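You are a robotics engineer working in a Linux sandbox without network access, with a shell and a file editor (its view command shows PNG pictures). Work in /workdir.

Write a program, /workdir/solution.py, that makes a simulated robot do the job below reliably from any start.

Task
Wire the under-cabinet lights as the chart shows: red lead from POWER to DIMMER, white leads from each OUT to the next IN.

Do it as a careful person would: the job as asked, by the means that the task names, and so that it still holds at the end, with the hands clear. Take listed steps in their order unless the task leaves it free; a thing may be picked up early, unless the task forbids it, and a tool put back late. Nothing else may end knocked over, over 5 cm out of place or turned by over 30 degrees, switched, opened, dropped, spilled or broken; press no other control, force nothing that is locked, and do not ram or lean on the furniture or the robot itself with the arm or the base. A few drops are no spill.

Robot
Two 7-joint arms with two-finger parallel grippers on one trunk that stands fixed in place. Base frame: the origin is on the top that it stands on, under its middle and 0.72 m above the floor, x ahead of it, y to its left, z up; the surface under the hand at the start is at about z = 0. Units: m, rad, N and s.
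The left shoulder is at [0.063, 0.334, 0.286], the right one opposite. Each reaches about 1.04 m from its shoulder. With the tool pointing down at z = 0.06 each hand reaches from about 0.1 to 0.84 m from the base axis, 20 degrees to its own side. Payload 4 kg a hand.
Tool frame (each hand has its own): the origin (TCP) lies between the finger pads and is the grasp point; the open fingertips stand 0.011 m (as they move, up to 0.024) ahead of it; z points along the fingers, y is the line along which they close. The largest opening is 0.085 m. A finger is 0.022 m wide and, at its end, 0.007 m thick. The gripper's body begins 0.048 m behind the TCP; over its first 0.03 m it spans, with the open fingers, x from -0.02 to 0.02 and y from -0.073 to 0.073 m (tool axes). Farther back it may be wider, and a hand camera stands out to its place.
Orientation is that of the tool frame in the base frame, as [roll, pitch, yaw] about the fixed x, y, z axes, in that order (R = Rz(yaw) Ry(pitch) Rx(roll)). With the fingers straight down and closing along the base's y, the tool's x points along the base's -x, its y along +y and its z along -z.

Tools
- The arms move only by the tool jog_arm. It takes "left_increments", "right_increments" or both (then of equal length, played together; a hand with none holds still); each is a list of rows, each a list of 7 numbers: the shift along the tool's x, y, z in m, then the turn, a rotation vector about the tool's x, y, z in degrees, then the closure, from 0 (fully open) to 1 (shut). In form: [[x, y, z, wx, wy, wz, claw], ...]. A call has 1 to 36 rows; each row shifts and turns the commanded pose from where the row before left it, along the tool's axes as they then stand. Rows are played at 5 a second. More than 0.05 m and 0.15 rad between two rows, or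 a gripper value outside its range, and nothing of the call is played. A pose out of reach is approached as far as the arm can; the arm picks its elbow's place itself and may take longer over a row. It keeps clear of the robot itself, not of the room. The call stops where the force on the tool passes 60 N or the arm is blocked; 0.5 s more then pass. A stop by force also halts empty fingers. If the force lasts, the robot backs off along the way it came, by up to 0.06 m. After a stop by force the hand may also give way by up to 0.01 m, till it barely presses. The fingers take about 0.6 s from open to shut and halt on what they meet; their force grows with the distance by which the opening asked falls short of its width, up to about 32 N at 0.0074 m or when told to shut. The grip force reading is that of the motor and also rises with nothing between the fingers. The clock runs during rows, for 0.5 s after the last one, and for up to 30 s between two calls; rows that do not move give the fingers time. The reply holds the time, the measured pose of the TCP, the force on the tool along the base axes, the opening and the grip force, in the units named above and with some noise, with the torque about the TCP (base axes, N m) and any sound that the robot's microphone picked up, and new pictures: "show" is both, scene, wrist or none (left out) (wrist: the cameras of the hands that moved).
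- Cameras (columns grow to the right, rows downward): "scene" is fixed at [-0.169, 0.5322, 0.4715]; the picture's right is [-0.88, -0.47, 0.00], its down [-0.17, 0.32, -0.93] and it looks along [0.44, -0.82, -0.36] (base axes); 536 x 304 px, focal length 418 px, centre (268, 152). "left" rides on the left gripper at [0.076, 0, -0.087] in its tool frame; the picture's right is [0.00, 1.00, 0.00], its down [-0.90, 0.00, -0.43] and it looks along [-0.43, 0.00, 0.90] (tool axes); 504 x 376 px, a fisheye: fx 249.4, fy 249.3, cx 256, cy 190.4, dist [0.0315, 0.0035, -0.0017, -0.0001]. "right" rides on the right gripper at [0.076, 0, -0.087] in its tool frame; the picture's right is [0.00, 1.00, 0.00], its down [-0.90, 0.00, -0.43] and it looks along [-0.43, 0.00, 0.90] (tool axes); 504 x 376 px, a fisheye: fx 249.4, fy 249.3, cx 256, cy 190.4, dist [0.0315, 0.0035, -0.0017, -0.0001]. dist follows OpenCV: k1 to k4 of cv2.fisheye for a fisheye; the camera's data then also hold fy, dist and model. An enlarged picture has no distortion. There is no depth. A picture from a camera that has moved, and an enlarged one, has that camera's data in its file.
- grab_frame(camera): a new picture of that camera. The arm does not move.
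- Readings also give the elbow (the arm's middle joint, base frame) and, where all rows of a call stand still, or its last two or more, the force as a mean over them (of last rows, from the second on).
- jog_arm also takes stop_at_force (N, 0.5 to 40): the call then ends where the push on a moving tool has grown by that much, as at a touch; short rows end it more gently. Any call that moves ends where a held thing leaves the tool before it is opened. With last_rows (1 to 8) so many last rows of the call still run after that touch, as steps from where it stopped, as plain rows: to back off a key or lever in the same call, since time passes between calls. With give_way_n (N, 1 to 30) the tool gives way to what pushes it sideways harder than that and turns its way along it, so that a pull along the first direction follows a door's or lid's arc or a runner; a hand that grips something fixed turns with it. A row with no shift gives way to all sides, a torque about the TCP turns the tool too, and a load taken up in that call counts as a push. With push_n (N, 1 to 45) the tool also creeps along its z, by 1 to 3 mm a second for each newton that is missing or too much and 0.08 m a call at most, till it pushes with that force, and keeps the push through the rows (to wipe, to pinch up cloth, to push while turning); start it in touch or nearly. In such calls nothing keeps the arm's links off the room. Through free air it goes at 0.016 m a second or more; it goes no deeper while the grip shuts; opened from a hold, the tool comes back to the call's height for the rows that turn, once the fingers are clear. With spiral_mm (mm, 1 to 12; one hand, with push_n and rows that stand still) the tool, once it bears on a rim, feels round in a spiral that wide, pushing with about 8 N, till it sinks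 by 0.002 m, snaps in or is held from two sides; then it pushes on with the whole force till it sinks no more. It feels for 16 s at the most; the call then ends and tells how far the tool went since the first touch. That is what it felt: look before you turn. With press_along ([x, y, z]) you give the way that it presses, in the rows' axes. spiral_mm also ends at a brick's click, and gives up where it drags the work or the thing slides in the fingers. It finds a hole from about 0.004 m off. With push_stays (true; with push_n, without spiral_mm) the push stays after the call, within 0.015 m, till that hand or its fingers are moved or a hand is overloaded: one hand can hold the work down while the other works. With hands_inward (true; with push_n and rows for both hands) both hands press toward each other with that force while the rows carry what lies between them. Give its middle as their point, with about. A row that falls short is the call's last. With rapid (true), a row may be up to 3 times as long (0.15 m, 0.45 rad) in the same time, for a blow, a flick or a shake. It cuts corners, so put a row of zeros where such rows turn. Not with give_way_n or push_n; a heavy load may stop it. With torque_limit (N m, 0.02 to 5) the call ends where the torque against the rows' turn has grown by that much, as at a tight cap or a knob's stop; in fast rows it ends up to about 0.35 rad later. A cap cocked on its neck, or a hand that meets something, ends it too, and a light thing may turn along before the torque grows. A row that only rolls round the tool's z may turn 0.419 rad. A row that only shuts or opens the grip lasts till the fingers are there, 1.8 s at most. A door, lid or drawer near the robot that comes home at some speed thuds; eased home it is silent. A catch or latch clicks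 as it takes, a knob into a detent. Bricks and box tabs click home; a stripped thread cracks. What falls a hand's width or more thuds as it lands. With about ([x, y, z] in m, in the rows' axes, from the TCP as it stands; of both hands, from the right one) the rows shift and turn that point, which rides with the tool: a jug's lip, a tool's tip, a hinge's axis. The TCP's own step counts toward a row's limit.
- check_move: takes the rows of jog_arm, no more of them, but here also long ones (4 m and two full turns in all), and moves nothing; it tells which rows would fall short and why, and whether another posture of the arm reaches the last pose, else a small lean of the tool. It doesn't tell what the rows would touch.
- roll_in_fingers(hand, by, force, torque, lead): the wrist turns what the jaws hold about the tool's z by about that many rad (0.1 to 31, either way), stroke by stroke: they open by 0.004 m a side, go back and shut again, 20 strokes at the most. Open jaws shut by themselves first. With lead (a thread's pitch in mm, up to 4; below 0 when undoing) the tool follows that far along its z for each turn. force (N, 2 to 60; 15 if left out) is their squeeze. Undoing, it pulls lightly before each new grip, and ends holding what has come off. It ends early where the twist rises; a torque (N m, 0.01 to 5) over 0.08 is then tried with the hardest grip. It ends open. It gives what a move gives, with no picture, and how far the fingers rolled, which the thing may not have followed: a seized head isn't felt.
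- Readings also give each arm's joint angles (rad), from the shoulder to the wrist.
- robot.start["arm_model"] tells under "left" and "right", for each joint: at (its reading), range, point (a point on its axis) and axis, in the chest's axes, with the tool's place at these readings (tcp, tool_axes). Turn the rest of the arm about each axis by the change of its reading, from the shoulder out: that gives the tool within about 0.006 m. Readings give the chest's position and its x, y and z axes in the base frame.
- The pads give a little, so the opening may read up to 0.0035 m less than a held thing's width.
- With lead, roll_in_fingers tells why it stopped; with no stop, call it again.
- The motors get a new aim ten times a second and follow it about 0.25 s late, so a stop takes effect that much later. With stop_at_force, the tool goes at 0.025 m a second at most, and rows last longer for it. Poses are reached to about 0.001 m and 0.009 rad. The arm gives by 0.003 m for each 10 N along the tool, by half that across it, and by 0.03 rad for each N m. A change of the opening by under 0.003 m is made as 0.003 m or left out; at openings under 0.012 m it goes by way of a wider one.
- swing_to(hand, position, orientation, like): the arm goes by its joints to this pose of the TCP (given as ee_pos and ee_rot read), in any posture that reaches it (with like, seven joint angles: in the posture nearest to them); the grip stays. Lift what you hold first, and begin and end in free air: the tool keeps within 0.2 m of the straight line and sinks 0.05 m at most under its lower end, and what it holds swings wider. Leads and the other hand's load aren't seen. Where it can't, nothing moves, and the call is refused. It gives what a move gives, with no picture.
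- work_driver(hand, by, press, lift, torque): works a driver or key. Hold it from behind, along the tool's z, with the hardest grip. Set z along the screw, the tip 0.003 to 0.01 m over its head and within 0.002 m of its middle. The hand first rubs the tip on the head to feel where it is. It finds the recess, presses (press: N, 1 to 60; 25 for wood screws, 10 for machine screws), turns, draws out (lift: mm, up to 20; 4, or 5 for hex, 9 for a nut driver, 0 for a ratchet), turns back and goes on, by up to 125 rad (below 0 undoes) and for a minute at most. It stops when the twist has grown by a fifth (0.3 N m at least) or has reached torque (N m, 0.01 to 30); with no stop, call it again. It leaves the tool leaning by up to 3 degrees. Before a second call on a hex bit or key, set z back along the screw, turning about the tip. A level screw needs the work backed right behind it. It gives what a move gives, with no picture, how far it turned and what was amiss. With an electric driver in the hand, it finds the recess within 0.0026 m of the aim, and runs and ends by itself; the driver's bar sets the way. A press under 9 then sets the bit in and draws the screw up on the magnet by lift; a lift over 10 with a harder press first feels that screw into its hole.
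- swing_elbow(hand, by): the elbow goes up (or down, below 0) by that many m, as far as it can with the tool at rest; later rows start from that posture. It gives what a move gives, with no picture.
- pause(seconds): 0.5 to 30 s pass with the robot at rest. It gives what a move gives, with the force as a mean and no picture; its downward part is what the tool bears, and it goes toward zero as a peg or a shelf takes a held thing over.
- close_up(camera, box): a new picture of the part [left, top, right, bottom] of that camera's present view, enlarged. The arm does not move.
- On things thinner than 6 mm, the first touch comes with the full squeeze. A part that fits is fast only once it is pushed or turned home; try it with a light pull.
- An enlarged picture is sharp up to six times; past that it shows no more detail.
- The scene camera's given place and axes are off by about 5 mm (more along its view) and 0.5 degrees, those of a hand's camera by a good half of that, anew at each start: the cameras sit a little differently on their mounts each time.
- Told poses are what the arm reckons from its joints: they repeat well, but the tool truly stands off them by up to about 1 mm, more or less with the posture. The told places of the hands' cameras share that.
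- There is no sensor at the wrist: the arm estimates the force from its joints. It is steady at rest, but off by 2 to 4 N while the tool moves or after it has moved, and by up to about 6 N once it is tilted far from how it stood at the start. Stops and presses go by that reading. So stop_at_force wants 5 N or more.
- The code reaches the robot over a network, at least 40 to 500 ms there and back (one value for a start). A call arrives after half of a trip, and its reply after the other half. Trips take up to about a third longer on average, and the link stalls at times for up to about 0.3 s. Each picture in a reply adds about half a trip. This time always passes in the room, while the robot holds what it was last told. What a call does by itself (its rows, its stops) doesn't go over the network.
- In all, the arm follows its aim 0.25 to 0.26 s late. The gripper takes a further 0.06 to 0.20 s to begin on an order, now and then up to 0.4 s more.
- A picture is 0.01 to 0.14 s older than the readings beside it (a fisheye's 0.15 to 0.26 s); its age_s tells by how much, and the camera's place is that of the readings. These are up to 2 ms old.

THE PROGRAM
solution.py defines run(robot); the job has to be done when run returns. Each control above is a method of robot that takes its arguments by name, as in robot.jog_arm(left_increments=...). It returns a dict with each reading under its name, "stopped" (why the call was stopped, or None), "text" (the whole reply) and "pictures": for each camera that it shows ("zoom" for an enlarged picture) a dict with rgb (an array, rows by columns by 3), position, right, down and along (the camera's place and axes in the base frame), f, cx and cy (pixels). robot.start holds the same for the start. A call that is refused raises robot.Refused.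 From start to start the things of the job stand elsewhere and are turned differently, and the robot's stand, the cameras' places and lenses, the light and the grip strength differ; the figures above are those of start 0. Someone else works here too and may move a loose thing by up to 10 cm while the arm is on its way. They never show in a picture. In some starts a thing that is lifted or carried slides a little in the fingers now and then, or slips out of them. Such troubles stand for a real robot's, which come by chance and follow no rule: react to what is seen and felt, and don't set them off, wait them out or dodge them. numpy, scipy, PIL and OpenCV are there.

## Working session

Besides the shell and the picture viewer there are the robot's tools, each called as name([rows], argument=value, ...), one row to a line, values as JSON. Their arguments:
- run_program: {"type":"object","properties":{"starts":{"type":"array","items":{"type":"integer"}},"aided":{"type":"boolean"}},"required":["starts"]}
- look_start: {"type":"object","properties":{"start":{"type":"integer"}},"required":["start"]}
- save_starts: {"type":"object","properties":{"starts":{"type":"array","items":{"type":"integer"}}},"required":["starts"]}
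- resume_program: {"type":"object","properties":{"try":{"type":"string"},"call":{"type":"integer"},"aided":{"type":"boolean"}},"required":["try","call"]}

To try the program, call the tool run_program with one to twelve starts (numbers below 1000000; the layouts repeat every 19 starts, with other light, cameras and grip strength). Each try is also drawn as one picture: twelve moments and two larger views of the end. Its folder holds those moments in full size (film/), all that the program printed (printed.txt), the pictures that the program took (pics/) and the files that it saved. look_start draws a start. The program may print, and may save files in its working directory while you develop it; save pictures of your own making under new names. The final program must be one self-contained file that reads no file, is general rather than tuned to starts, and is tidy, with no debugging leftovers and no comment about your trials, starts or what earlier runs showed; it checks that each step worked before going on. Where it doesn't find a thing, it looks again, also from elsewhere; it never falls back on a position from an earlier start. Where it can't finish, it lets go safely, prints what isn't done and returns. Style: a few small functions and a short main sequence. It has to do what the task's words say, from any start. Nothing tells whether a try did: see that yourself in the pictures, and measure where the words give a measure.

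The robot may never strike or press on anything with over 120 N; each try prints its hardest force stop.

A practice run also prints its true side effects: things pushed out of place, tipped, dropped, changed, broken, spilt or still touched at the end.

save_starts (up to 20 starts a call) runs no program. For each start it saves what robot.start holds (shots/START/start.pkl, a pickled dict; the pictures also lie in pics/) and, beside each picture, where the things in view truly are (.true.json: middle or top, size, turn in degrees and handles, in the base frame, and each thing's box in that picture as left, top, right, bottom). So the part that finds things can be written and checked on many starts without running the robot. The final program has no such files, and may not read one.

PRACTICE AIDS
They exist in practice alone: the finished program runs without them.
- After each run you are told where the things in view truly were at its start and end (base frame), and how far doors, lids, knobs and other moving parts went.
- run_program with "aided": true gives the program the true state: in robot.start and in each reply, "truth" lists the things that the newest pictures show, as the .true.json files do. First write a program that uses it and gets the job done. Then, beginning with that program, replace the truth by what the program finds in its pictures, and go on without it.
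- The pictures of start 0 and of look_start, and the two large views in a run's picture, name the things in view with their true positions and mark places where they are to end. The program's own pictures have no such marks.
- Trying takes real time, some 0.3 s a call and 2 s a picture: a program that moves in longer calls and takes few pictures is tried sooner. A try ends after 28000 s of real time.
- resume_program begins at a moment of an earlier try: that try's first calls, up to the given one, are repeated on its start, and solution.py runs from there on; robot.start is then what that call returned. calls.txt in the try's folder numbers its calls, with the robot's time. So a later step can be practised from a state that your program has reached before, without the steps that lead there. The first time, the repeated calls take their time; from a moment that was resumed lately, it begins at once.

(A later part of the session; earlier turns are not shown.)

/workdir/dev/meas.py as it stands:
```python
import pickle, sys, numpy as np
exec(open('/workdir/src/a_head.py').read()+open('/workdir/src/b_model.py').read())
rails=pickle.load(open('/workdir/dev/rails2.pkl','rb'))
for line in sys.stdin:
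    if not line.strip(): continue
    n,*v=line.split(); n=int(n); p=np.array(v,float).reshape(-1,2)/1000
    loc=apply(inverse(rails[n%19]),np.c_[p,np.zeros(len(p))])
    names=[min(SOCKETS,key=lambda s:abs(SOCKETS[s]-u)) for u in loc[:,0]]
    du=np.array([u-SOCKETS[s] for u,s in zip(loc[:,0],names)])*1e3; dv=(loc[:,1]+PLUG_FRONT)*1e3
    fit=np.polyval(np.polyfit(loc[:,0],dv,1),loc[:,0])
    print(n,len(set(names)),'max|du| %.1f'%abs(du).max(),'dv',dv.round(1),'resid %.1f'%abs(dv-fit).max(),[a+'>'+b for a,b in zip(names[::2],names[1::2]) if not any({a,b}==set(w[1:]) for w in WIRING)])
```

run_program(starts=[252,253,254,255,256,257,258,259,260,261,262,263])

```text
start 252: the program ran to its end; ended at 625 s after 357 calls; force stops 0; side effects: none; picture: runs/059_start252/film.png
truly, at the start (base frame, m): red lead middle [0.477, -0.15, 0.003]; red plug middle [0.609, -0.151, 0.007], turned -121.0 degrees; red plug middle [0.346, -0.149, 0.007], turned -105.0 degrees; white lead middle [0.736, -0.023, 0.003]; white plug middle [0.868, -0.031, 0.007], turned -115.0 degrees; white plug middle [0.605, -0.016, 0.007], turned -132.0 degrees; white lead middle [0.83, -0.048, 0.003]; white plug middle [0.961, -0.035, 0.007], turned -106.0 degrees; white plug middle [0.699, -0.061, 0.007], turned -123.0 degrees; white lead middle [0.399, -0.101, 0.003]; white plug middle [0.529, -0.084, 0.007], turned -104.0 degrees; white plug middle [0.268, -0.119, 0.007], turned -121.0 degrees; wiring chart middle [0.473, -0.306, 0.133], turned 176.0 degrees
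truly, at the end (base frame, m): red lead middle [0.763, 0.16, 0.011]; red plug middle [0.811, 0.116, 0.025], turned 1.0 degrees; red plug middle [0.725, 0.115, 0.025], turned -180.0 degrees; white lead middle [0.352, 0.183, 0.013]; white plug middle [0.32, 0.113, 0.025], turned 179.0 degrees; white plug middle [0.402, 0.113, 0.025], turned 179.0 degrees; white lead middle [0.499, 0.156, 0.015]; white plug middle [0.536, 0.114, 0.025], turned 175.0 degrees; white plug middle [0.456, 0.114, 0.025], turned 105.0 degrees; white lead middle [0.614, 0.179, 0.014]; white plug middle [0.59, 0.114, 0.025], turned -174.0 degrees; white plug middle [0.672, 0.115, 0.025], turned -171.0 degrees

start 253: the program ran to its end; ended at 663 s after 285 calls; force stops 0; side effects: none; picture: runs/059_start253/film.png
truly, at the start (base frame, m): red lead middle [0.257, -0.367, 0.003]; red plug middle [0.271, -0.236, 0.007], turned -37.0 degrees; red plug middle [0.242, -0.497, 0.007], turned -21.0 degrees; white lead middle [0.313, -0.001, 0.003]; white plug middle [0.317, 0.131, 0.007], turned -23.0 degrees; white plug middle [0.309, -0.132, 0.007], turned -40.0 degrees; white lead middle [0.358, -0.01, 0.003]; white plug middle [0.372, 0.121, 0.007], turned -28.0 degrees; white plug middle [0.344, -0.141, 0.007], turned -45.0 degrees; white lead middle [0.316, -0.373, 0.003]; white plug middle [0.317, -0.241, 0.007], turned -22.0 degrees; white plug middle [0.316, -0.505, 0.007], turned -39.0 degrees; wiring chart middle [0.474, -0.207, 0.133], turned -98.0 degrees
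truly, at the end (base frame, m): red lead middle [0.116, 0.019, 0.042]; red plug middle [0.151, -0.027, 0.025], turned -43.0 degrees; red plug middle [0.157, 0.059, 0.026], turned -4.0 degrees; white lead middle [0.076, -0.131, 0.012]; white plug middle [0.147, -0.08, 0.025], turned -123.0 degrees; white plug middle [0.14, -0.161, 0.025], turned 86.0 degrees; white lead middle [0.358, -0.01, 0.003]; white plug middle [0.372, 0.121, 0.007], turned -2.0 degrees; white plug middle [0.344, -0.141, 0.007], turned 75.0 degrees; white lead middle [0.316, -0.373, 0.003]; white plug middle [0.317, -0.241, 0.007], turned -22.0 degrees; white plug middle [0.316, -0.505, 0.007], turned -39.0 degrees
not done: the white lead from 1 OUT to 2 IN
not done: the white lead from 2 OUT to 3 IN

start 254: the program ran to its end; ended at 629 s after 392 calls; force stops 0; side effects: none; picture: runs/059_start254/film.png
truly, at the start (base frame, m): red lead middle [0.524, -0.227, 0.003]; red plug middle [0.429, -0.137, 0.007], turned 16.0 degrees; red plug middle [0.62, -0.318, 0.007], turned 32.0 degrees; white lead middle [0.192, 0.123, 0.003]; white plug middle [0.098, 0.216, 0.007], turned 24.0 degrees; white plug middle [0.286, 0.031, 0.007], turned 7.0 degrees; white lead middle [0.27, 0.099, 0.003]; white plug middle [0.187, 0.201, 0.007], turned 17.0 degrees; white plug middle [0.354, -0.003, 0.007], turned 0.0 degrees; white lead middle [0.539, -0.166, 0.003]; white plug middle [0.453, -0.067, 0.007], turned 19.0 degrees; white plug middle [0.626, -0.265, 0.007], turned 2.0 degrees; wiring chart middle [0.503, 0.135, 0.133], turned -36.0 degrees
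truly, at the end (base frame, m): red lead middle [0.084, -0.059, 0.013]; red plug middle [0.098, 0.028, 0.025], turned 153.0 degrees; red plug middle [0.154, -0.037, 0.025], turned -129.0 degrees; white lead middle [0.175, -0.163, 0.013]; white plug middle [0.243, -0.139, 0.025], turned -176.0 degrees; white plug middle [0.19, -0.078, 0.025], turned -52.0 degrees; white lead middle [0.259, -0.264, 0.013]; white plug middle [0.331, -0.241, 0.025], turned -165.0 degrees; white plug middle [0.278, -0.18, 0.024], turned -138.0 degrees; white lead middle [0.346, -0.365, 0.013]; white plug middle [0.367, -0.282, 0.025], turned -19.0 degrees; white plug middle [0.42, -0.343, 0.025], turned 6.0 degrees

start 255: the program ran to its end; ended at 596 s after 363 calls; force stops 0; side effects: none; picture: runs/059_start255/film.png
truly, at the start (base frame, m): red lead middle [0.218, -0.015, 0.003]; red plug middle [0.346, 0.018, 0.007], turned -106.0 degrees; red plug middle [0.091, -0.048, 0.007], turned -91.0 degrees; white lead middle [0.602, -0.002, 0.004]; white plug middle [0.717, 0.063, 0.007], turned -149.0 degrees; white plug middle [0.488, -0.067, 0.007], turned 115.0 degrees; white lead middle [0.677, 0.018, 0.003]; white plug middle [0.806, 0.042, 0.007], turned -77.0 degrees; white plug middle [0.547, -0.006, 0.007], turned 175.0 degrees; white lead middle [0.269, -0.081, 0.003]; white plug middle [0.386, -0.022, 0.007], turned -85.0 degrees; white plug middle [0.151, -0.141, 0.007], turned -102.0 degrees; wiring chart middle [0.558, -0.213, 0.133], turned -162.0 degrees
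truly, at the end (base frame, m): red lead middle [0.585, 0.265, 0.013]; red plug middle [0.653, 0.208, 0.025], turned 136.0 degrees; red plug middle [0.568, 0.192, 0.025], turned 142.0 degrees; white lead middle [0.471, 0.214, 0.015]; white plug middle [0.515, 0.181, 0.025], turned 154.0 degrees; white plug middle [0.436, 0.166, 0.025], turned 59.0 degrees; white lead middle [0.187, 0.189, 0.014]; white plug middle [0.25, 0.129, 0.025], turned -170.0 degrees; white plug middle [0.171, 0.113, 0.025], turned 165.0 degrees; white lead middle [0.318, 0.214, 0.013]; white plug middle [0.383, 0.155, 0.025], turned 150.0 degrees; white plug middle [0.303, 0.14, 0.025], turned -12.0 degrees

start 256: the program ran to its end; ended at 692 s after 391 calls; force stops 0; side effects: none; picture: runs/059_start256/film.png
truly, at the start (base frame, m): red lead middle [0.503, -0.191, 0.003]; red plug middle [0.409, -0.098, 0.007], turned 14.0 degrees; red plug middle [0.596, -0.283, 0.007], turned 30.0 degrees; white lead middle [0.267, 0.064, 0.003]; white plug middle [0.179, 0.162, 0.007], turned 21.0 degrees; white plug middle [0.357, -0.033, 0.007], turned 4.0 degrees; white lead middle [0.294, 0.102, 0.003]; white plug middle [0.215, 0.207, 0.007], turned 15.0 degrees; white plug middle [0.374, -0.003, 0.007], turned -2.0 degrees; white lead middle [0.532, -0.031, 0.003]; white plug middle [0.41, 0.018, 0.007], turned 47.0 degrees; white plug middle [0.655, -0.079, 0.007], turned 30.0 degrees; wiring chart middle [0.509, 0.166, 0.133], turned -37.0 degrees
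truly, at the end (base frame, m): red lead middle [0.107, -0.077, 0.013]; red plug middle [0.126, 0.009, 0.025], turned -43.0 degrees; red plug middle [0.181, -0.057, 0.025], turned 169.0 degrees; white lead middle [0.195, -0.181, 0.013]; white plug middle [0.269, -0.159, 0.025], turned 119.0 degrees; white plug middle [0.216, -0.098, 0.025], turned 131.0 degrees; white lead middle [0.372, -0.387, 0.013]; white plug middle [0.445, -0.365, 0.025], turned 97.0 degrees; white plug middle [0.392, -0.303, 0.025], turned 158.0 degrees; white lead middle [0.282, -0.283, 0.013]; white plug middle [0.304, -0.2, 0.025], turned 111.0 degrees; white plug middle [0.357, -0.262, 0.025], turned -29.0 degrees

start 257: the program ran to its end; ended at 649 s after 358 calls; force stops 0; side effects: none; picture: runs/059_start257/film.png
truly, at the start (base frame, m): red lead middle [0.291, -0.043, 0.003]; red plug middle [0.422, -0.032, 0.007], turned -116.0 degrees; red plug middle [0.16, -0.055, 0.007], turned -100.0 degrees; white lead middle [0.662, -0.037, 0.003]; white plug middle [0.793, -0.024, 0.007], turned -106.0 degrees; white plug middle [0.531, -0.051, 0.007], turned -123.0 degrees; white lead middle [0.757, -0.104, 0.003]; white plug middle [0.884, -0.139, 0.007], turned -127.0 degrees; white plug middle [0.629, -0.07, 0.007], turned -144.0 degrees; white lead middle [0.467, -0.16, 0.003]; white plug middle [0.598, -0.147, 0.007], turned -106.0 degrees; white plug middle [0.336, -0.173, 0.007], turned -123.0 degrees; wiring chart middle [0.635, -0.312, 0.133], turned -180.0 degrees
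truly, at the end (base frame, m): red lead middle [0.691, 0.188, 0.013]; red plug middle [0.751, 0.124, 0.025], turned 6.0 degrees; red plug middle [0.665, 0.116, 0.025], turned -175.0 degrees; white lead middle [0.281, 0.14, 0.014]; white plug middle [0.342, 0.089, 0.025], turned -176.0 degrees; white plug middle [0.261, 0.082, 0.025], turned -57.0 degrees; white lead middle [0.432, 0.14, 0.014]; white plug middle [0.476, 0.1, 0.025], turned 70.0 degrees; white plug middle [0.396, 0.093, 0.025], turned 106.0 degrees; white lead middle [0.572, 0.147, 0.016]; white plug middle [0.611, 0.112, 0.025], turned -8.0 degrees; white plug middle [0.53, 0.105, 0.025], turned 175.0 degrees

start 258: the program ran to its end; ended at 1170 s after 620 calls; force stops 0; side effects: none; picture: runs/059_start258/film.png
truly, at the start (base frame, m): red lead middle [0.297, -0.322, 0.003]; red plug middle [0.298, -0.19, 0.007], turned -31.0 degrees; red plug middle [0.297, -0.454, 0.007], turned -15.0 degrees; white lead middle [0.266, 0.089, 0.003]; white plug middle [0.242, 0.219, 0.007], turned -11.0 degrees; white plug middle [0.29, -0.041, 0.007], turned -28.0 degrees; white lead middle [0.311, 0.009, 0.003]; white plug middle [0.317, 0.141, 0.007], turned -24.0 degrees; white plug middle [0.306, -0.122, 0.007], turned -41.0 degrees; white lead middle [0.366, -0.253, 0.003]; white plug middle [0.354, -0.122, 0.007], turned -16.0 degrees; white plug middle [0.379, -0.384, 0.007], turned -33.0 degrees; wiring chart middle [0.576, -0.183, 0.133], turned -89.0 degrees
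truly, at the end (base frame, m): red lead middle [0.12, 0.046, 0.061]; red plug middle [0.127, 0.092, 0.026], turned 169.0 degrees; red plug middle [0.133, 0.006, 0.025], turned 19.0 degrees; white lead middle [0.073, -0.106, 0.012]; white plug middle [0.136, -0.048, 0.025], turned 117.0 degrees; white plug middle [0.142, -0.129, 0.025], turned -109.0 degrees; white lead middle [0.111, -0.396, 0.023]; white plug middle [0.159, -0.399, 0.025], turned 99.0 degrees; white plug middle [0.154, -0.318, 0.025], turned -84.0 degrees; white lead middle [0.149, -0.217, 0.053]; white plug middle [0.145, -0.182, 0.026], turned -97.0 degrees; white plug middle [0.15, -0.263, 0.026], turned 79.0 degrees
setback: swing_to was refused: it found no way there; nothing moved

start 259: the program ran to its end; ended at 563 s after 363 calls; force stops 0; side effects: none; picture: runs/059_start259/film.png
truly, at the start (base frame, m): red lead middle [0.754, 0.005, 0.003]; red plug middle [0.622, 0.017, 0.007], turned 54.0 degrees; red plug middle [0.885, -0.006, 0.007], turned 70.0 degrees; white lead middle [0.29, 0.045, 0.005]; white plug middle [0.163, 0.06, 0.007], turned -26.0 degrees; white plug middle [0.418, 0.019, 0.007], turned 0.0 degrees; white lead middle [0.318, 0.043, 0.003]; white plug middle [0.191, 0.005, 0.007], turned -156.0 degrees; white plug middle [0.448, 0.07, 0.007], turned -156.0 degrees; white lead middle [0.71, 0.112, 0.003]; white plug middle [0.58, 0.134, 0.007], turned 59.0 degrees; white plug middle [0.84, 0.091, 0.007], turned 42.0 degrees; wiring chart middle [0.68, 0.28, 0.133], turned 4.0 degrees
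truly, at the end (base frame, m): red lead middle [0.347, -0.184, 0.013]; red plug middle [0.382, -0.116, 0.025], turned -162.0 degrees; red plug middle [0.296, -0.112, 0.025], turned 19.0 degrees; white lead middle [0.615, -0.197, 0.013]; white plug middle [0.57, -0.125, 0.025], turned 137.0 degrees; white plug middle [0.651, -0.128, 0.025], turned 177.0 degrees; white lead middle [0.755, -0.202, 0.014]; white plug middle [0.786, -0.134, 0.025], turned -3.0 degrees; white plug middle [0.705, -0.131, 0.025], turned 178.0 degrees; white lead middle [0.487, -0.188, 0.017]; white plug middle [0.436, -0.118, 0.025], turned 1.0 degrees; white plug middle [0.517, -0.122, 0.025], turned 141.0 degrees
setback: no plug is to be seen that a hand can take to its socket

start 260: the program ran to its end; ended at 1036 s after 520 calls; force stops 0; side effects: none; picture: runs/059_start260/film.png
truly, at the start (base frame, m): red lead middle [0.349, -0.372, 0.003]; red plug middle [0.332, -0.241, 0.007], turned -24.0 degrees; red plug middle [0.366, -0.503, 0.007], turned -8.0 degrees; white lead middle [0.267, 0.043, 0.003]; white plug middle [0.237, 0.171, 0.007], turned -8.0 degrees; white plug middle [0.298, -0.085, 0.007], turned -25.0 degrees; white lead middle [0.326, 0.022, 0.003]; white plug middle [0.305, 0.152, 0.007], turned -12.0 degrees; white plug middle [0.348, -0.108, 0.007], turned -29.0 degrees; white lead middle [0.393, -0.355, 0.003]; white plug middle [0.372, -0.225, 0.007], turned -12.0 degrees; white plug middle [0.415, -0.485, 0.007], turned -29.0 degrees; wiring chart middle [0.499, 0.006, 0.133], turned -87.0 degrees
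truly, at the end (base frame, m): red lead middle [0.09, -0.007, 0.033]; red plug middle [0.127, 0.071, 0.025], turned 99.0 degrees; red plug middle [0.141, -0.014, 0.026], turned 11.0 degrees; white lead middle [0.091, -0.128, 0.014]; white plug middle [0.151, -0.066, 0.025], turned -124.0 degrees; white plug middle [0.165, -0.146, 0.025], turned -118.0 degrees; white lead middle [0.137, -0.393, 0.012]; white plug middle [0.211, -0.412, 0.025], turned 100.0 degrees; white plug middle [0.197, -0.332, 0.025], turned 100.0 degrees; white lead middle [0.18, -0.234, 0.053]; white plug middle [0.174, -0.199, 0.025], turned -86.0 degrees; white plug middle [0.188, -0.279, 0.026], turned 87.0 degrees

start 261: the program ran to its end; ended at 598 s after 357 calls; force stops 0; side effects: none; picture: runs/059_start261/film.png
truly, at the start (base frame, m): red lead middle [0.732, 0.019, 0.003]; red plug middle [0.602, 0.043, 0.007], turned 49.0 degrees; red plug middle [0.862, -0.004, 0.007], turned 65.0 degrees; white lead middle [0.378, 0.038, 0.003]; white plug middle [0.247, 0.056, 0.007], turned 60.0 degrees; white plug middle [0.508, 0.021, 0.007], turned 43.0 degrees; white lead middle [0.414, 0.101, 0.003]; white plug middle [0.282, 0.107, 0.007], turned 66.0 degrees; white plug middle [0.545, 0.095, 0.007], turned 49.0 degrees; white lead middle [0.797, 0.059, 0.003]; white plug middle [0.666, 0.069, 0.007], turned 64.0 degrees; white plug middle [0.928, 0.05, 0.007], turned 47.0 degrees; wiring chart middle [0.614, 0.264, 0.133], turned -20.0 degrees
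truly, at the end (base frame, m): red lead middle [0.371, -0.162, 0.022]; red plug middle [0.324, -0.091, 0.025], turned -115.0 degrees; red plug middle [0.41, -0.099, 0.025], turned 146.0 degrees; white lead middle [0.64, -0.19, 0.013]; white plug middle [0.598, -0.116, 0.025], turned 18.0 degrees; white plug middle [0.679, -0.123, 0.025], turned 59.0 degrees; white lead middle [0.777, -0.202, 0.014]; white plug middle [0.732, -0.128, 0.025], turned -5.0 degrees; white plug middle [0.813, -0.135, 0.025], turned 174.0 degrees; white lead middle [0.51, -0.177, 0.013]; white plug middle [0.464, -0.104, 0.025], turned 176.0 degrees; white plug middle [0.544, -0.111, 0.025], turned 104.0 degrees

start 262: the program ran to its end; ended at 730 s after 370 calls; force stops 0; side effects: none; picture: runs/059_start262/film.png
truly, at the start (base frame, m): red lead middle [0.67, -0.021, 0.003]; red plug middle [0.543, 0.017, 0.007], turned 43.0 degrees; red plug middle [0.796, -0.058, 0.007], turned 59.0 degrees; white lead middle [0.248, 0.071, 0.003]; white plug middle [0.125, 0.119, 0.007], turned 47.0 degrees; white plug middle [0.371, 0.023, 0.007], turned 30.0 degrees; white lead middle [0.348, 0.092, 0.003]; white plug middle [0.22, 0.122, 0.007], turned 55.0 degrees; white plug middle [0.477, 0.063, 0.007], turned 38.0 degrees; white lead middle [0.702, 0.061, 0.003]; white plug middle [0.571, 0.079, 0.007], turned 61.0 degrees; white plug middle [0.832, 0.044, 0.007], turned 44.0 degrees; wiring chart middle [0.533, 0.251, 0.133], turned -18.0 degrees
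truly, at the end (base frame, m): red lead middle [0.255, -0.161, 0.012]; red plug middle [0.216, -0.083, 0.025], turned -8.0 degrees; red plug middle [0.301, -0.099, 0.025], turned -11.0 degrees; white lead middle [0.392, -0.188, 0.013]; white plug middle [0.354, -0.11, 0.025], turned 137.0 degrees; white plug middle [0.433, -0.126, 0.025], turned 155.0 degrees; white lead middle [0.655, -0.241, 0.013]; white plug middle [0.698, -0.178, 0.025], turned 3.0 degrees; white plug middle [0.618, -0.163, 0.025], turned -180.0 degrees; white lead middle [0.523, -0.215, 0.013]; white plug middle [0.566, -0.152, 0.025], turned 75.0 degrees; white plug middle [0.486, -0.136, 0.025], turned 165.0 degrees

start 263: the program ran to its end; ended at 755 s after 369 calls; force stops 0; side effects: none; picture: runs/059_start263/film.png
truly, at the start (base frame, m): red lead middle [0.345, -0.045, 0.003]; red plug middle [0.476, -0.034, 0.007], turned -116.0 degrees; red plug middle [0.214, -0.056, 0.007], turned -100.0 degrees; white lead middle [0.754, -0.034, 0.003]; white plug middle [0.885, -0.031, 0.007], turned -110.0 degrees; white plug middle [0.622, -0.038, 0.007], turned -127.0 degrees; white lead middle [0.729, -0.082, 0.003]; white plug middle [0.861, -0.076, 0.007], turned -109.0 degrees; white plug middle [0.598, -0.088, 0.007], turned -126.0 degrees; white lead middle [0.404, -0.114, 0.003]; white plug middle [0.529, -0.074, 0.007], turned -94.0 degrees; white plug middle [0.278, -0.155, 0.007], turned -111.0 degrees; wiring chart middle [0.704, -0.21, 0.133], turned 180.0 degrees
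truly, at the end (base frame, m): red lead middle [0.749, 0.177, 0.012]; red plug middle [0.808, 0.126, 0.025], turned 3.0 degrees; red plug middle [0.722, 0.124, 0.025], turned -179.0 degrees; white lead middle [0.494, 0.162, 0.014]; white plug middle [0.533, 0.12, 0.025], turned 52.0 degrees; white plug middle [0.453, 0.118, 0.025], turned 22.0 degrees; white lead middle [0.348, 0.185, 0.013]; white plug middle [0.317, 0.115, 0.025], turned 169.0 degrees; white plug middle [0.399, 0.116, 0.025], turned -128.0 degrees; white lead middle [0.61, 0.186, 0.014]; white plug middle [0.587, 0.121, 0.025], turned -179.0 degrees; white plug middle [0.668, 0.123, 0.025], turned -171.0 degrees
```

```bash
cd /workdir; cp solution.py dev/solution_v9_final.py; python dev/meas.py <<E
252 811 116 725 115 320 113 402 113 536 114 456 114 590 114 672 115
253 151 -27 157 59 147 -80 140 -161
254 98 28 154 -37 243 -139 190 -78 331 -241 278 -180 367 -282 420 -343
255 653 208 568 192 515 181 436 166 250 129 171 113 383 155 303 140
256 126 9 181 -57 269 -159 216 -98 445 -365 392 -303 304 -200 357 -262
257 751 124 665 116 342 89 261 82 476 100 396 93 611 112 530 105
258 127 92 133 6 136 -48 142 -129 159 -399 154 -318 145 -182 150 -263
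259 382 -116 296 -112 570 -125 651 -128 786 -134 705 -131 436 -118 517 -122
260 127 71 141 -14 151 -66 165 -146 211 -412 197 -332 174 -199 188 -279
261 324 -91 410 -99 598 -116 679 -123 732 -128 813 -135 464 -104 544 -111
262 216 -83 301 -99 354 -110 433 -126 698 -178 618 -163 566 -152 486 -136
263 808 126 722 124 533 120 453 118 317 115 399 116 587 121 668 123
E
python - <<E
from PIL import Image
ims=[Image.open(f'/workdir/runs/059_start{s}/film.png').crop((0,618,640,982)).resize((480,273)) for s in range(252,264)]
o=Image.new('RGB',(480*3,273*4))
for k,i in enumerate(ims): o.paste(i,(480*(k%3),273*(k//3)))
o.save('/workdir/dev/ends059.png')
E
ls runs/059_start253 runs/059_start253/film
```

```text
252 8 max|du| 1.0 dv [ 0.5  0.7 -1.2 -0.4 -0.2 -0.9  0.4  0.2] resid 0.4 []
253 4 max|du| 2.2 dv [8.6 8.4 8.4 7.2] resid 0.4 []
254 8 max|du| 0.5 dv [-0.5 -0.8 -0.5 -0.5 -1.  -1.  -0.7 -0.6] resid 0.3 []
255 8 max|du| 1.1 dv [ 0.8 -0.1  0.4 -0.3 -0.3  0.   0.1 -0.7] resid 0.5 []
256 8 max|du| 0.6 dv [ 1.3 -0.1 -0.  -0.4 -1.1 -0.8 -0.3 -0.6] resid 0.6 []
257 8 max|du| 0.9 dv [-0.2  0.3 -0.7 -0.7 -0.   0.  -0.3 -0.4] resid 0.4 []
258 8 max|du| 3.0 dv [2.9 3.4 3.  3.8 3.6 3.7 3.4 3.3] resid 0.4 []
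259 8 max|du| 1.2 dv [-0.  -0.1 -0.1  0.7  1.1  0.2  0.5  0.4] resid 0.5 []
260 8 max|du| 1.9 dv [-1.2 -1.6 -0.5 -0.1  0.6  0.2 -0.2  0.2] resid 0.7 []
261 8 max|du| 1.4 dv [ 0.7  0.1 -0.6 -0.6 -1.  -1.  -0.2 -0.3] resid 0.2 []
262 8 max|du| 1.4 dv [-1.2 -0.1 -0.4 -0.4  1.1 -0.1  0.4  0.3] resid 0.6 []
263 8 max|du| 1.9 dv [ 1.4  1.  -0.2 -0.4 -1.1  0.2  0.3  0.6] resid 0.6 []
runs/059_start253:
calls.txt
film
film.png
pics
printed.txt
solution.py

runs/059_start253/film:
00_0s.png
01_26s.png
02_51s.png
03_87s.png
04_126s.png
05_159s.png
06_197s.png
07_247s.png
08_332s.png
09_440s.png
10_550s.png
11_663s.png
```

View /workdir/dev/ends059.png

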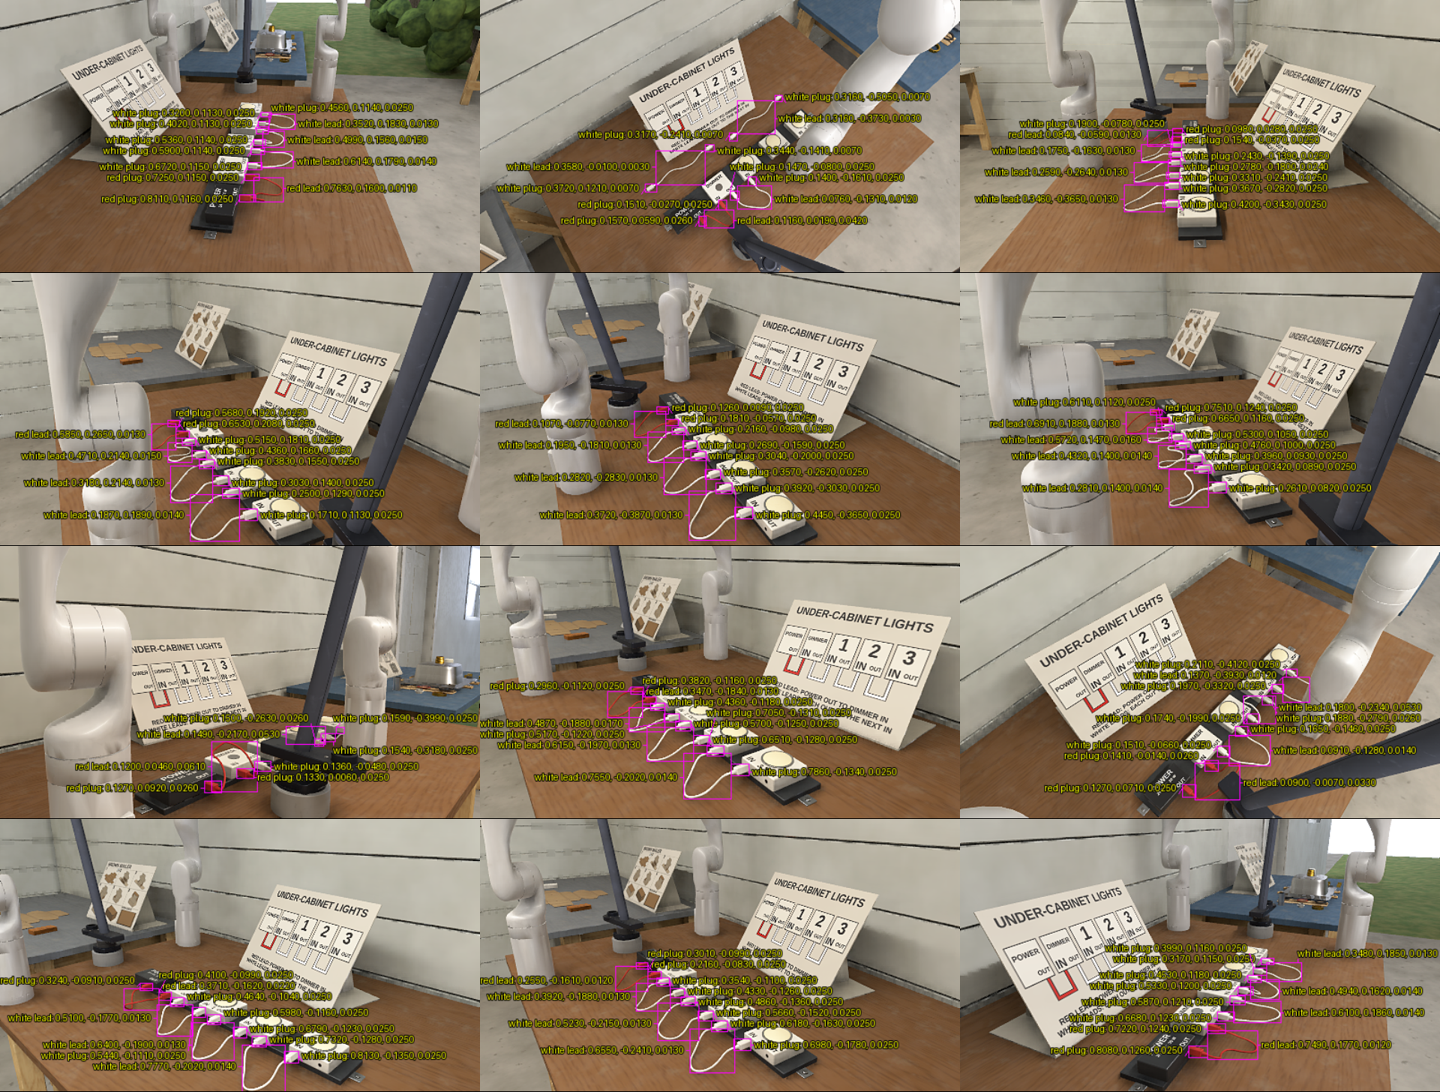

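View /workdir/runs/059_start253/film.png

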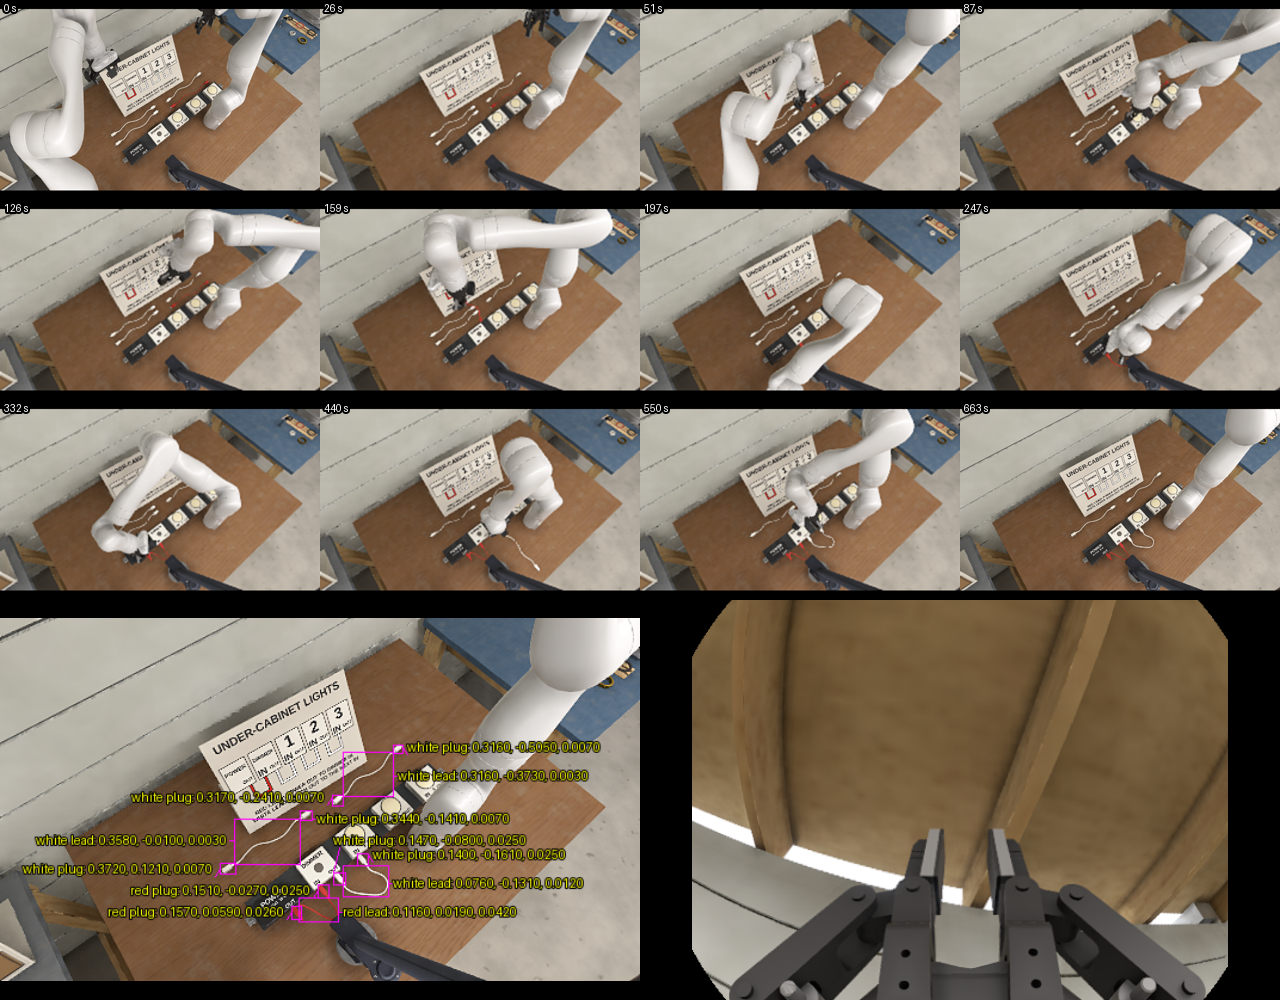

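run_program(starts=[264,265,266,267,268,269,270])

```text
start 264: the program ran to its end; ended at 872 s after 489 calls; force stops 0; side effects: none; picture: runs/060_start264/film.png
truly, at the start (base frame, m): red lead middle [0.278, -0.161, 0.003]; red plug middle [0.307, -0.032, 0.007], turned -44.0 degrees; red plug middle [0.248, -0.289, 0.007], turned -28.0 degrees; white lead middle [0.378, 0.246, 0.003]; white plug middle [0.426, 0.369, 0.007], turned -43.0 degrees; white plug middle [0.331, 0.123, 0.007], turned -60.0 degrees; white lead middle [0.423, 0.236, 0.003]; white plug middle [0.464, 0.361, 0.007], turned -40.0 degrees; white plug middle [0.383, 0.11, 0.007], turned -57.0 degrees; white lead middle [0.337, -0.123, 0.003]; white plug middle [0.377, 0.003, 0.007], turned -39.0 degrees; white plug middle [0.298, -0.249, 0.007], turned -56.0 degrees; wiring chart middle [0.541, -0.027, 0.133], turned -103.0 degrees
truly, at the end (base frame, m): red lead middle [0.167, 0.259, 0.011]; red plug middle [0.221, 0.22, 0.024], turned -32.0 degrees; red plug middle [0.242, 0.303, 0.025], turned -70.0 degrees; white lead middle [0.151, 0.137, 0.015]; white plug middle [0.189, 0.089, 0.024], turned -15.0 degrees; white plug middle [0.209, 0.167, 0.025], turned 58.0 degrees; white lead middle [0.105, -0.013, 0.019]; white plug middle [0.176, 0.036, 0.025], turned -100.0 degrees; white plug middle [0.156, -0.043, 0.026], turned -6.0 degrees; white lead middle [0.076, -0.134, 0.015]; white plug middle [0.124, -0.174, 0.024], turned -94.0 degrees; white plug middle [0.144, -0.095, 0.025], turned 75.0 degrees

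start 265: the program ran to its end; ended at 904 s after 513 calls; force stops 0; side effects: none; picture: runs/060_start265/film.png
truly, at the start (base frame, m): red lead middle [0.319, -0.393, 0.003]; red plug middle [0.293, -0.264, 0.007], turned -19.0 degrees; red plug middle [0.346, -0.522, 0.007], turned -3.0 degrees; white lead middle [0.296, -0.062, 0.003]; white plug middle [0.293, 0.07, 0.007], turned -20.0 degrees; white plug middle [0.3, -0.193, 0.007], turned -37.0 degrees; white lead middle [0.368, 0.003, 0.003]; white plug middle [0.404, 0.129, 0.007], turned -37.0 degrees; white plug middle [0.333, -0.125, 0.007], turned -54.0 degrees; white lead middle [0.364, -0.337, 0.003]; white plug middle [0.339, -0.208, 0.007], turned -11.0 degrees; white plug middle [0.389, -0.467, 0.007], turned -28.0 degrees; wiring chart middle [0.501, -0.217, 0.133], turned -84.0 degrees
truly, at the end (base frame, m): red lead middle [0.123, 0.015, 0.042]; red plug middle [0.124, 0.057, 0.025], turned -86.0 degrees; red plug middle [0.134, -0.028, 0.025], turned -19.0 degrees; white lead middle [0.16, -0.26, 0.053]; white plug middle [0.164, -0.296, 0.026], turned -96.0 degrees; white plug middle [0.155, -0.217, 0.025], turned 96.0 degrees; white lead middle [0.106, -0.126, 0.013]; white plug middle [0.149, -0.162, 0.025], turned -15.0 degrees; white plug middle [0.14, -0.082, 0.025], turned 4.0 degrees; white lead middle [0.106, -0.404, 0.012]; white plug middle [0.171, -0.35, 0.025], turned 90.0 degrees; white plug middle [0.18, -0.43, 0.025], turned -84.0 degrees

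start 266: the program ran to its end; ended at 729 s after 401 calls; force stops 0; side effects: none; picture: runs/060_start266/film.png
truly, at the start (base frame, m): red lead middle [0.319, -0.402, 0.003]; red plug middle [0.299, -0.272, 0.007], turned -22.0 degrees; red plug middle [0.339, -0.532, 0.007], turned -6.0 degrees; white lead middle [0.238, 0.029, 0.003]; white plug middle [0.212, 0.158, 0.007], turned -10.0 degrees; white plug middle [0.264, -0.101, 0.007], turned -27.0 degrees; white lead middle [0.336, -0.031, 0.003]; white plug middle [0.343, 0.1, 0.007], turned -25.0 degrees; white plug middle [0.329, -0.163, 0.007], turned -42.0 degrees; white lead middle [0.372, -0.357, 0.003]; white plug middle [0.343, -0.228, 0.007], turned -9.0 degrees; white plug middle [0.401, -0.485, 0.007], turned -26.0 degrees; wiring chart middle [0.509, -0.156, 0.133], turned -95.0 degrees
truly, at the end (base frame, m): red lead middle [0.083, -0.018, 0.04]; red plug middle [0.11, -0.042, 0.025], turned -60.0 degrees; red plug middle [0.099, 0.043, 0.025], turned 38.0 degrees; white lead middle [0.056, -0.157, 0.013]; white plug middle [0.127, -0.176, 0.025], turned 112.0 degrees; white plug middle [0.117, -0.096, 0.025], turned 98.0 degrees; white lead middle [0.088, -0.42, 0.012]; white plug middle [0.151, -0.363, 0.025], turned 97.0 degrees; white plug middle [0.162, -0.444, 0.025], turned -83.0 degrees; white lead middle [0.372, -0.357, 0.003]; white plug middle [0.343, -0.228, 0.007], turned -9.0 degrees; white plug middle [0.401, -0.485, 0.007], turned -26.0 degrees
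not done: the white lead from 1 OUT to 2 IN

start 267: the program ran to its end; ended at 1043 s after 515 calls; force stops 0; side effects: none; picture: runs/060_start267/film.png
truly, at the start (base frame, m): red lead middle [0.292, -0.383, 0.003]; red plug middle [0.286, -0.251, 0.007], turned -29.0 degrees; red plug middle [0.297, -0.514, 0.007], turned -13.0 degrees; white lead middle [0.292, -0.034, 0.003]; white plug middle [0.295, 0.098, 0.007], turned -23.0 degrees; white plug middle [0.29, -0.166, 0.007], turned -40.0 degrees; white lead middle [0.393, -0.108, 0.003]; white plug middle [0.392, 0.023, 0.007], turned -21.0 degrees; white plug middle [0.395, -0.24, 0.007], turned -38.0 degrees; white lead middle [0.345, -0.326, 0.003]; white plug middle [0.34, -0.194, 0.007], turned -20.0 degrees; white plug middle [0.349, -0.458, 0.007], turned -37.0 degrees; wiring chart middle [0.553, -0.201, 0.133], turned -80.0 degrees
truly, at the end (base frame, m): red lead middle [0.107, -0.023, 0.042]; red plug middle [0.149, 0.03, 0.025], turned -80.0 degrees; red plug middle [0.15, -0.056, 0.026], turned -11.0 degrees; white lead middle [0.082, -0.16, 0.013]; white plug middle [0.153, -0.191, 0.025], turned -33.0 degrees; white plug middle [0.152, -0.11, 0.025], turned -166.0 degrees; white lead middle [0.136, -0.283, 0.056]; white plug middle [0.154, -0.245, 0.025], turned -88.0 degrees; white plug middle [0.155, -0.325, 0.026], turned 87.0 degrees; white lead middle [0.087, -0.428, 0.012]; white plug middle [0.156, -0.379, 0.025], turned 91.0 degrees; white plug middle [0.158, -0.46, 0.025], turned -89.0 degrees

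start 268: the program ran to its end; ended at 1062 s after 567 calls; force stops 0; side effects: none; picture: runs/060_start268/film.png
truly, at the start (base frame, m): red lead middle [0.3, -0.405, 0.003]; red plug middle [0.299, -0.273, 0.007], turned -30.0 degrees; red plug middle [0.302, -0.536, 0.007], turned -14.0 degrees; white lead middle [0.264, -0.07, 0.003]; white plug middle [0.264, 0.062, 0.007], turned -22.0 degrees; white plug middle [0.264, -0.202, 0.007], turned -39.0 degrees; white lead middle [0.325, -0.038, 0.003]; white plug middle [0.33, 0.094, 0.007], turned -24.0 degrees; white plug middle [0.32, -0.17, 0.007], turned -41.0 degrees; white lead middle [0.347, -0.442, 0.003]; white plug middle [0.351, -0.31, 0.007], turned -23.0 degrees; white plug middle [0.344, -0.573, 0.007], turned -40.0 degrees; wiring chart middle [0.508, -0.227, 0.133], turned -83.0 degrees
truly, at the end (base frame, m): red lead middle [0.1, -0.057, 0.046]; red plug middle [0.125, -0.086, 0.025], turned 177.0 degrees; red plug middle [0.118, -0.001, 0.025], turned 146.0 degrees; white lead middle [0.085, -0.461, 0.012]; white plug middle [0.152, -0.409, 0.025], turned 95.0 degrees; white plug middle [0.158, -0.49, 0.025], turned -84.0 degrees; white lead middle [0.136, -0.334, 0.04]; white plug middle [0.141, -0.275, 0.025], turned 179.0 degrees; white plug middle [0.147, -0.355, 0.025], turned -85.0 degrees; white lead middle [0.065, -0.198, 0.014]; white plug middle [0.13, -0.14, 0.025], turned -85.0 degrees; white plug middle [0.136, -0.221, 0.025], turned 94.0 degrees

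start 269: the program ran to its end; ended at 918 s after 513 calls; force stops 0; side effects: none; picture: runs/060_start269/film.png
truly, at the start (base frame, m): red lead middle [0.353, -0.326, 0.003]; red plug middle [0.336, -0.196, 0.007], turned -23.0 degrees; red plug middle [0.37, -0.457, 0.007], turned -7.0 degrees; white lead middle [0.29, 0.039, 0.003]; white plug middle [0.262, 0.167, 0.007], turned -9.0 degrees; white plug middle [0.319, -0.09, 0.007], turned -26.0 degrees; white lead middle [0.286, 0.152, 0.003]; white plug middle [0.226, 0.269, 0.007], turned 5.0 degrees; white plug middle [0.347, 0.035, 0.007], turned -11.0 degrees; white lead middle [0.401, -0.209, 0.003]; white plug middle [0.366, -0.082, 0.007], turned -6.0 degrees; white plug middle [0.436, -0.336, 0.007], turned -23.0 degrees; wiring chart middle [0.52, -0.03, 0.133], turned -73.0 degrees
truly, at the end (base frame, m): red lead middle [0.095, 0.012, 0.031]; red plug middle [0.129, 0.094, 0.025], turned 39.0 degrees; red plug middle [0.146, 0.01, 0.025], turned -9.0 degrees; white lead middle [0.16, -0.341, 0.031]; white plug middle [0.225, -0.386, 0.025], turned -79.0 degrees; white plug middle [0.209, -0.307, 0.025], turned 102.0 degrees; white lead middle [0.121, -0.233, 0.012]; white plug middle [0.199, -0.254, 0.025], turned -79.0 degrees; white plug middle [0.183, -0.175, 0.025], turned 106.0 degrees; white lead middle [0.097, -0.103, 0.013]; white plug middle [0.157, -0.042, 0.025], turned -79.0 degrees; white plug middle [0.173, -0.121, 0.025], turned -77.0 degrees

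start 270: the program ran to its end; ended at 1223 s after 537 calls; force stops 0; side effects: none; picture: runs/060_start270/film.png
truly, at the start (base frame, m): red lead middle [0.422, -0.135, 0.003]; red plug middle [0.341, -0.031, 0.007], turned 7.0 degrees; red plug middle [0.503, -0.238, 0.007], turned 23.0 degrees; white lead middle [0.223, 0.147, 0.003]; white plug middle [0.144, 0.251, 0.007], turned 16.0 degrees; white plug middle [0.304, 0.042, 0.007], turned -1.0 degrees; white lead middle [0.282, 0.146, 0.003]; white plug middle [0.209, 0.255, 0.007], turned 12.0 degrees; white plug middle [0.356, 0.037, 0.007], turned -5.0 degrees; white lead middle [0.495, -0.09, 0.003]; white plug middle [0.415, 0.014, 0.007], turned 16.0 degrees; white plug middle [0.576, -0.194, 0.007], turned -1.0 degrees; wiring chart middle [0.493, 0.14, 0.133], turned -49.0 degrees
truly, at the end (base frame, m): red lead middle [0.085, 0.063, 0.055]; red plug middle [0.059, 0.096, 0.026], turned -180.0 degrees; red plug middle [0.113, 0.028, 0.025], turned -26.0 degrees; white lead middle [0.124, -0.097, 0.013]; white plug middle [0.196, -0.078, 0.025], turned -58.0 degrees; white plug middle [0.146, -0.014, 0.025], turned 163.0 degrees; white lead middle [0.212, -0.204, 0.018]; white plug middle [0.279, -0.184, 0.025], turned -141.0 degrees; white plug middle [0.23, -0.12, 0.025], turned 139.0 degrees; white lead middle [0.287, -0.308, 0.013]; white plug middle [0.313, -0.226, 0.025], turned 71.0 degrees; white plug middle [0.363, -0.29, 0.025], turned -1.0 degrees
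setback: the lead still lies against the robot
```

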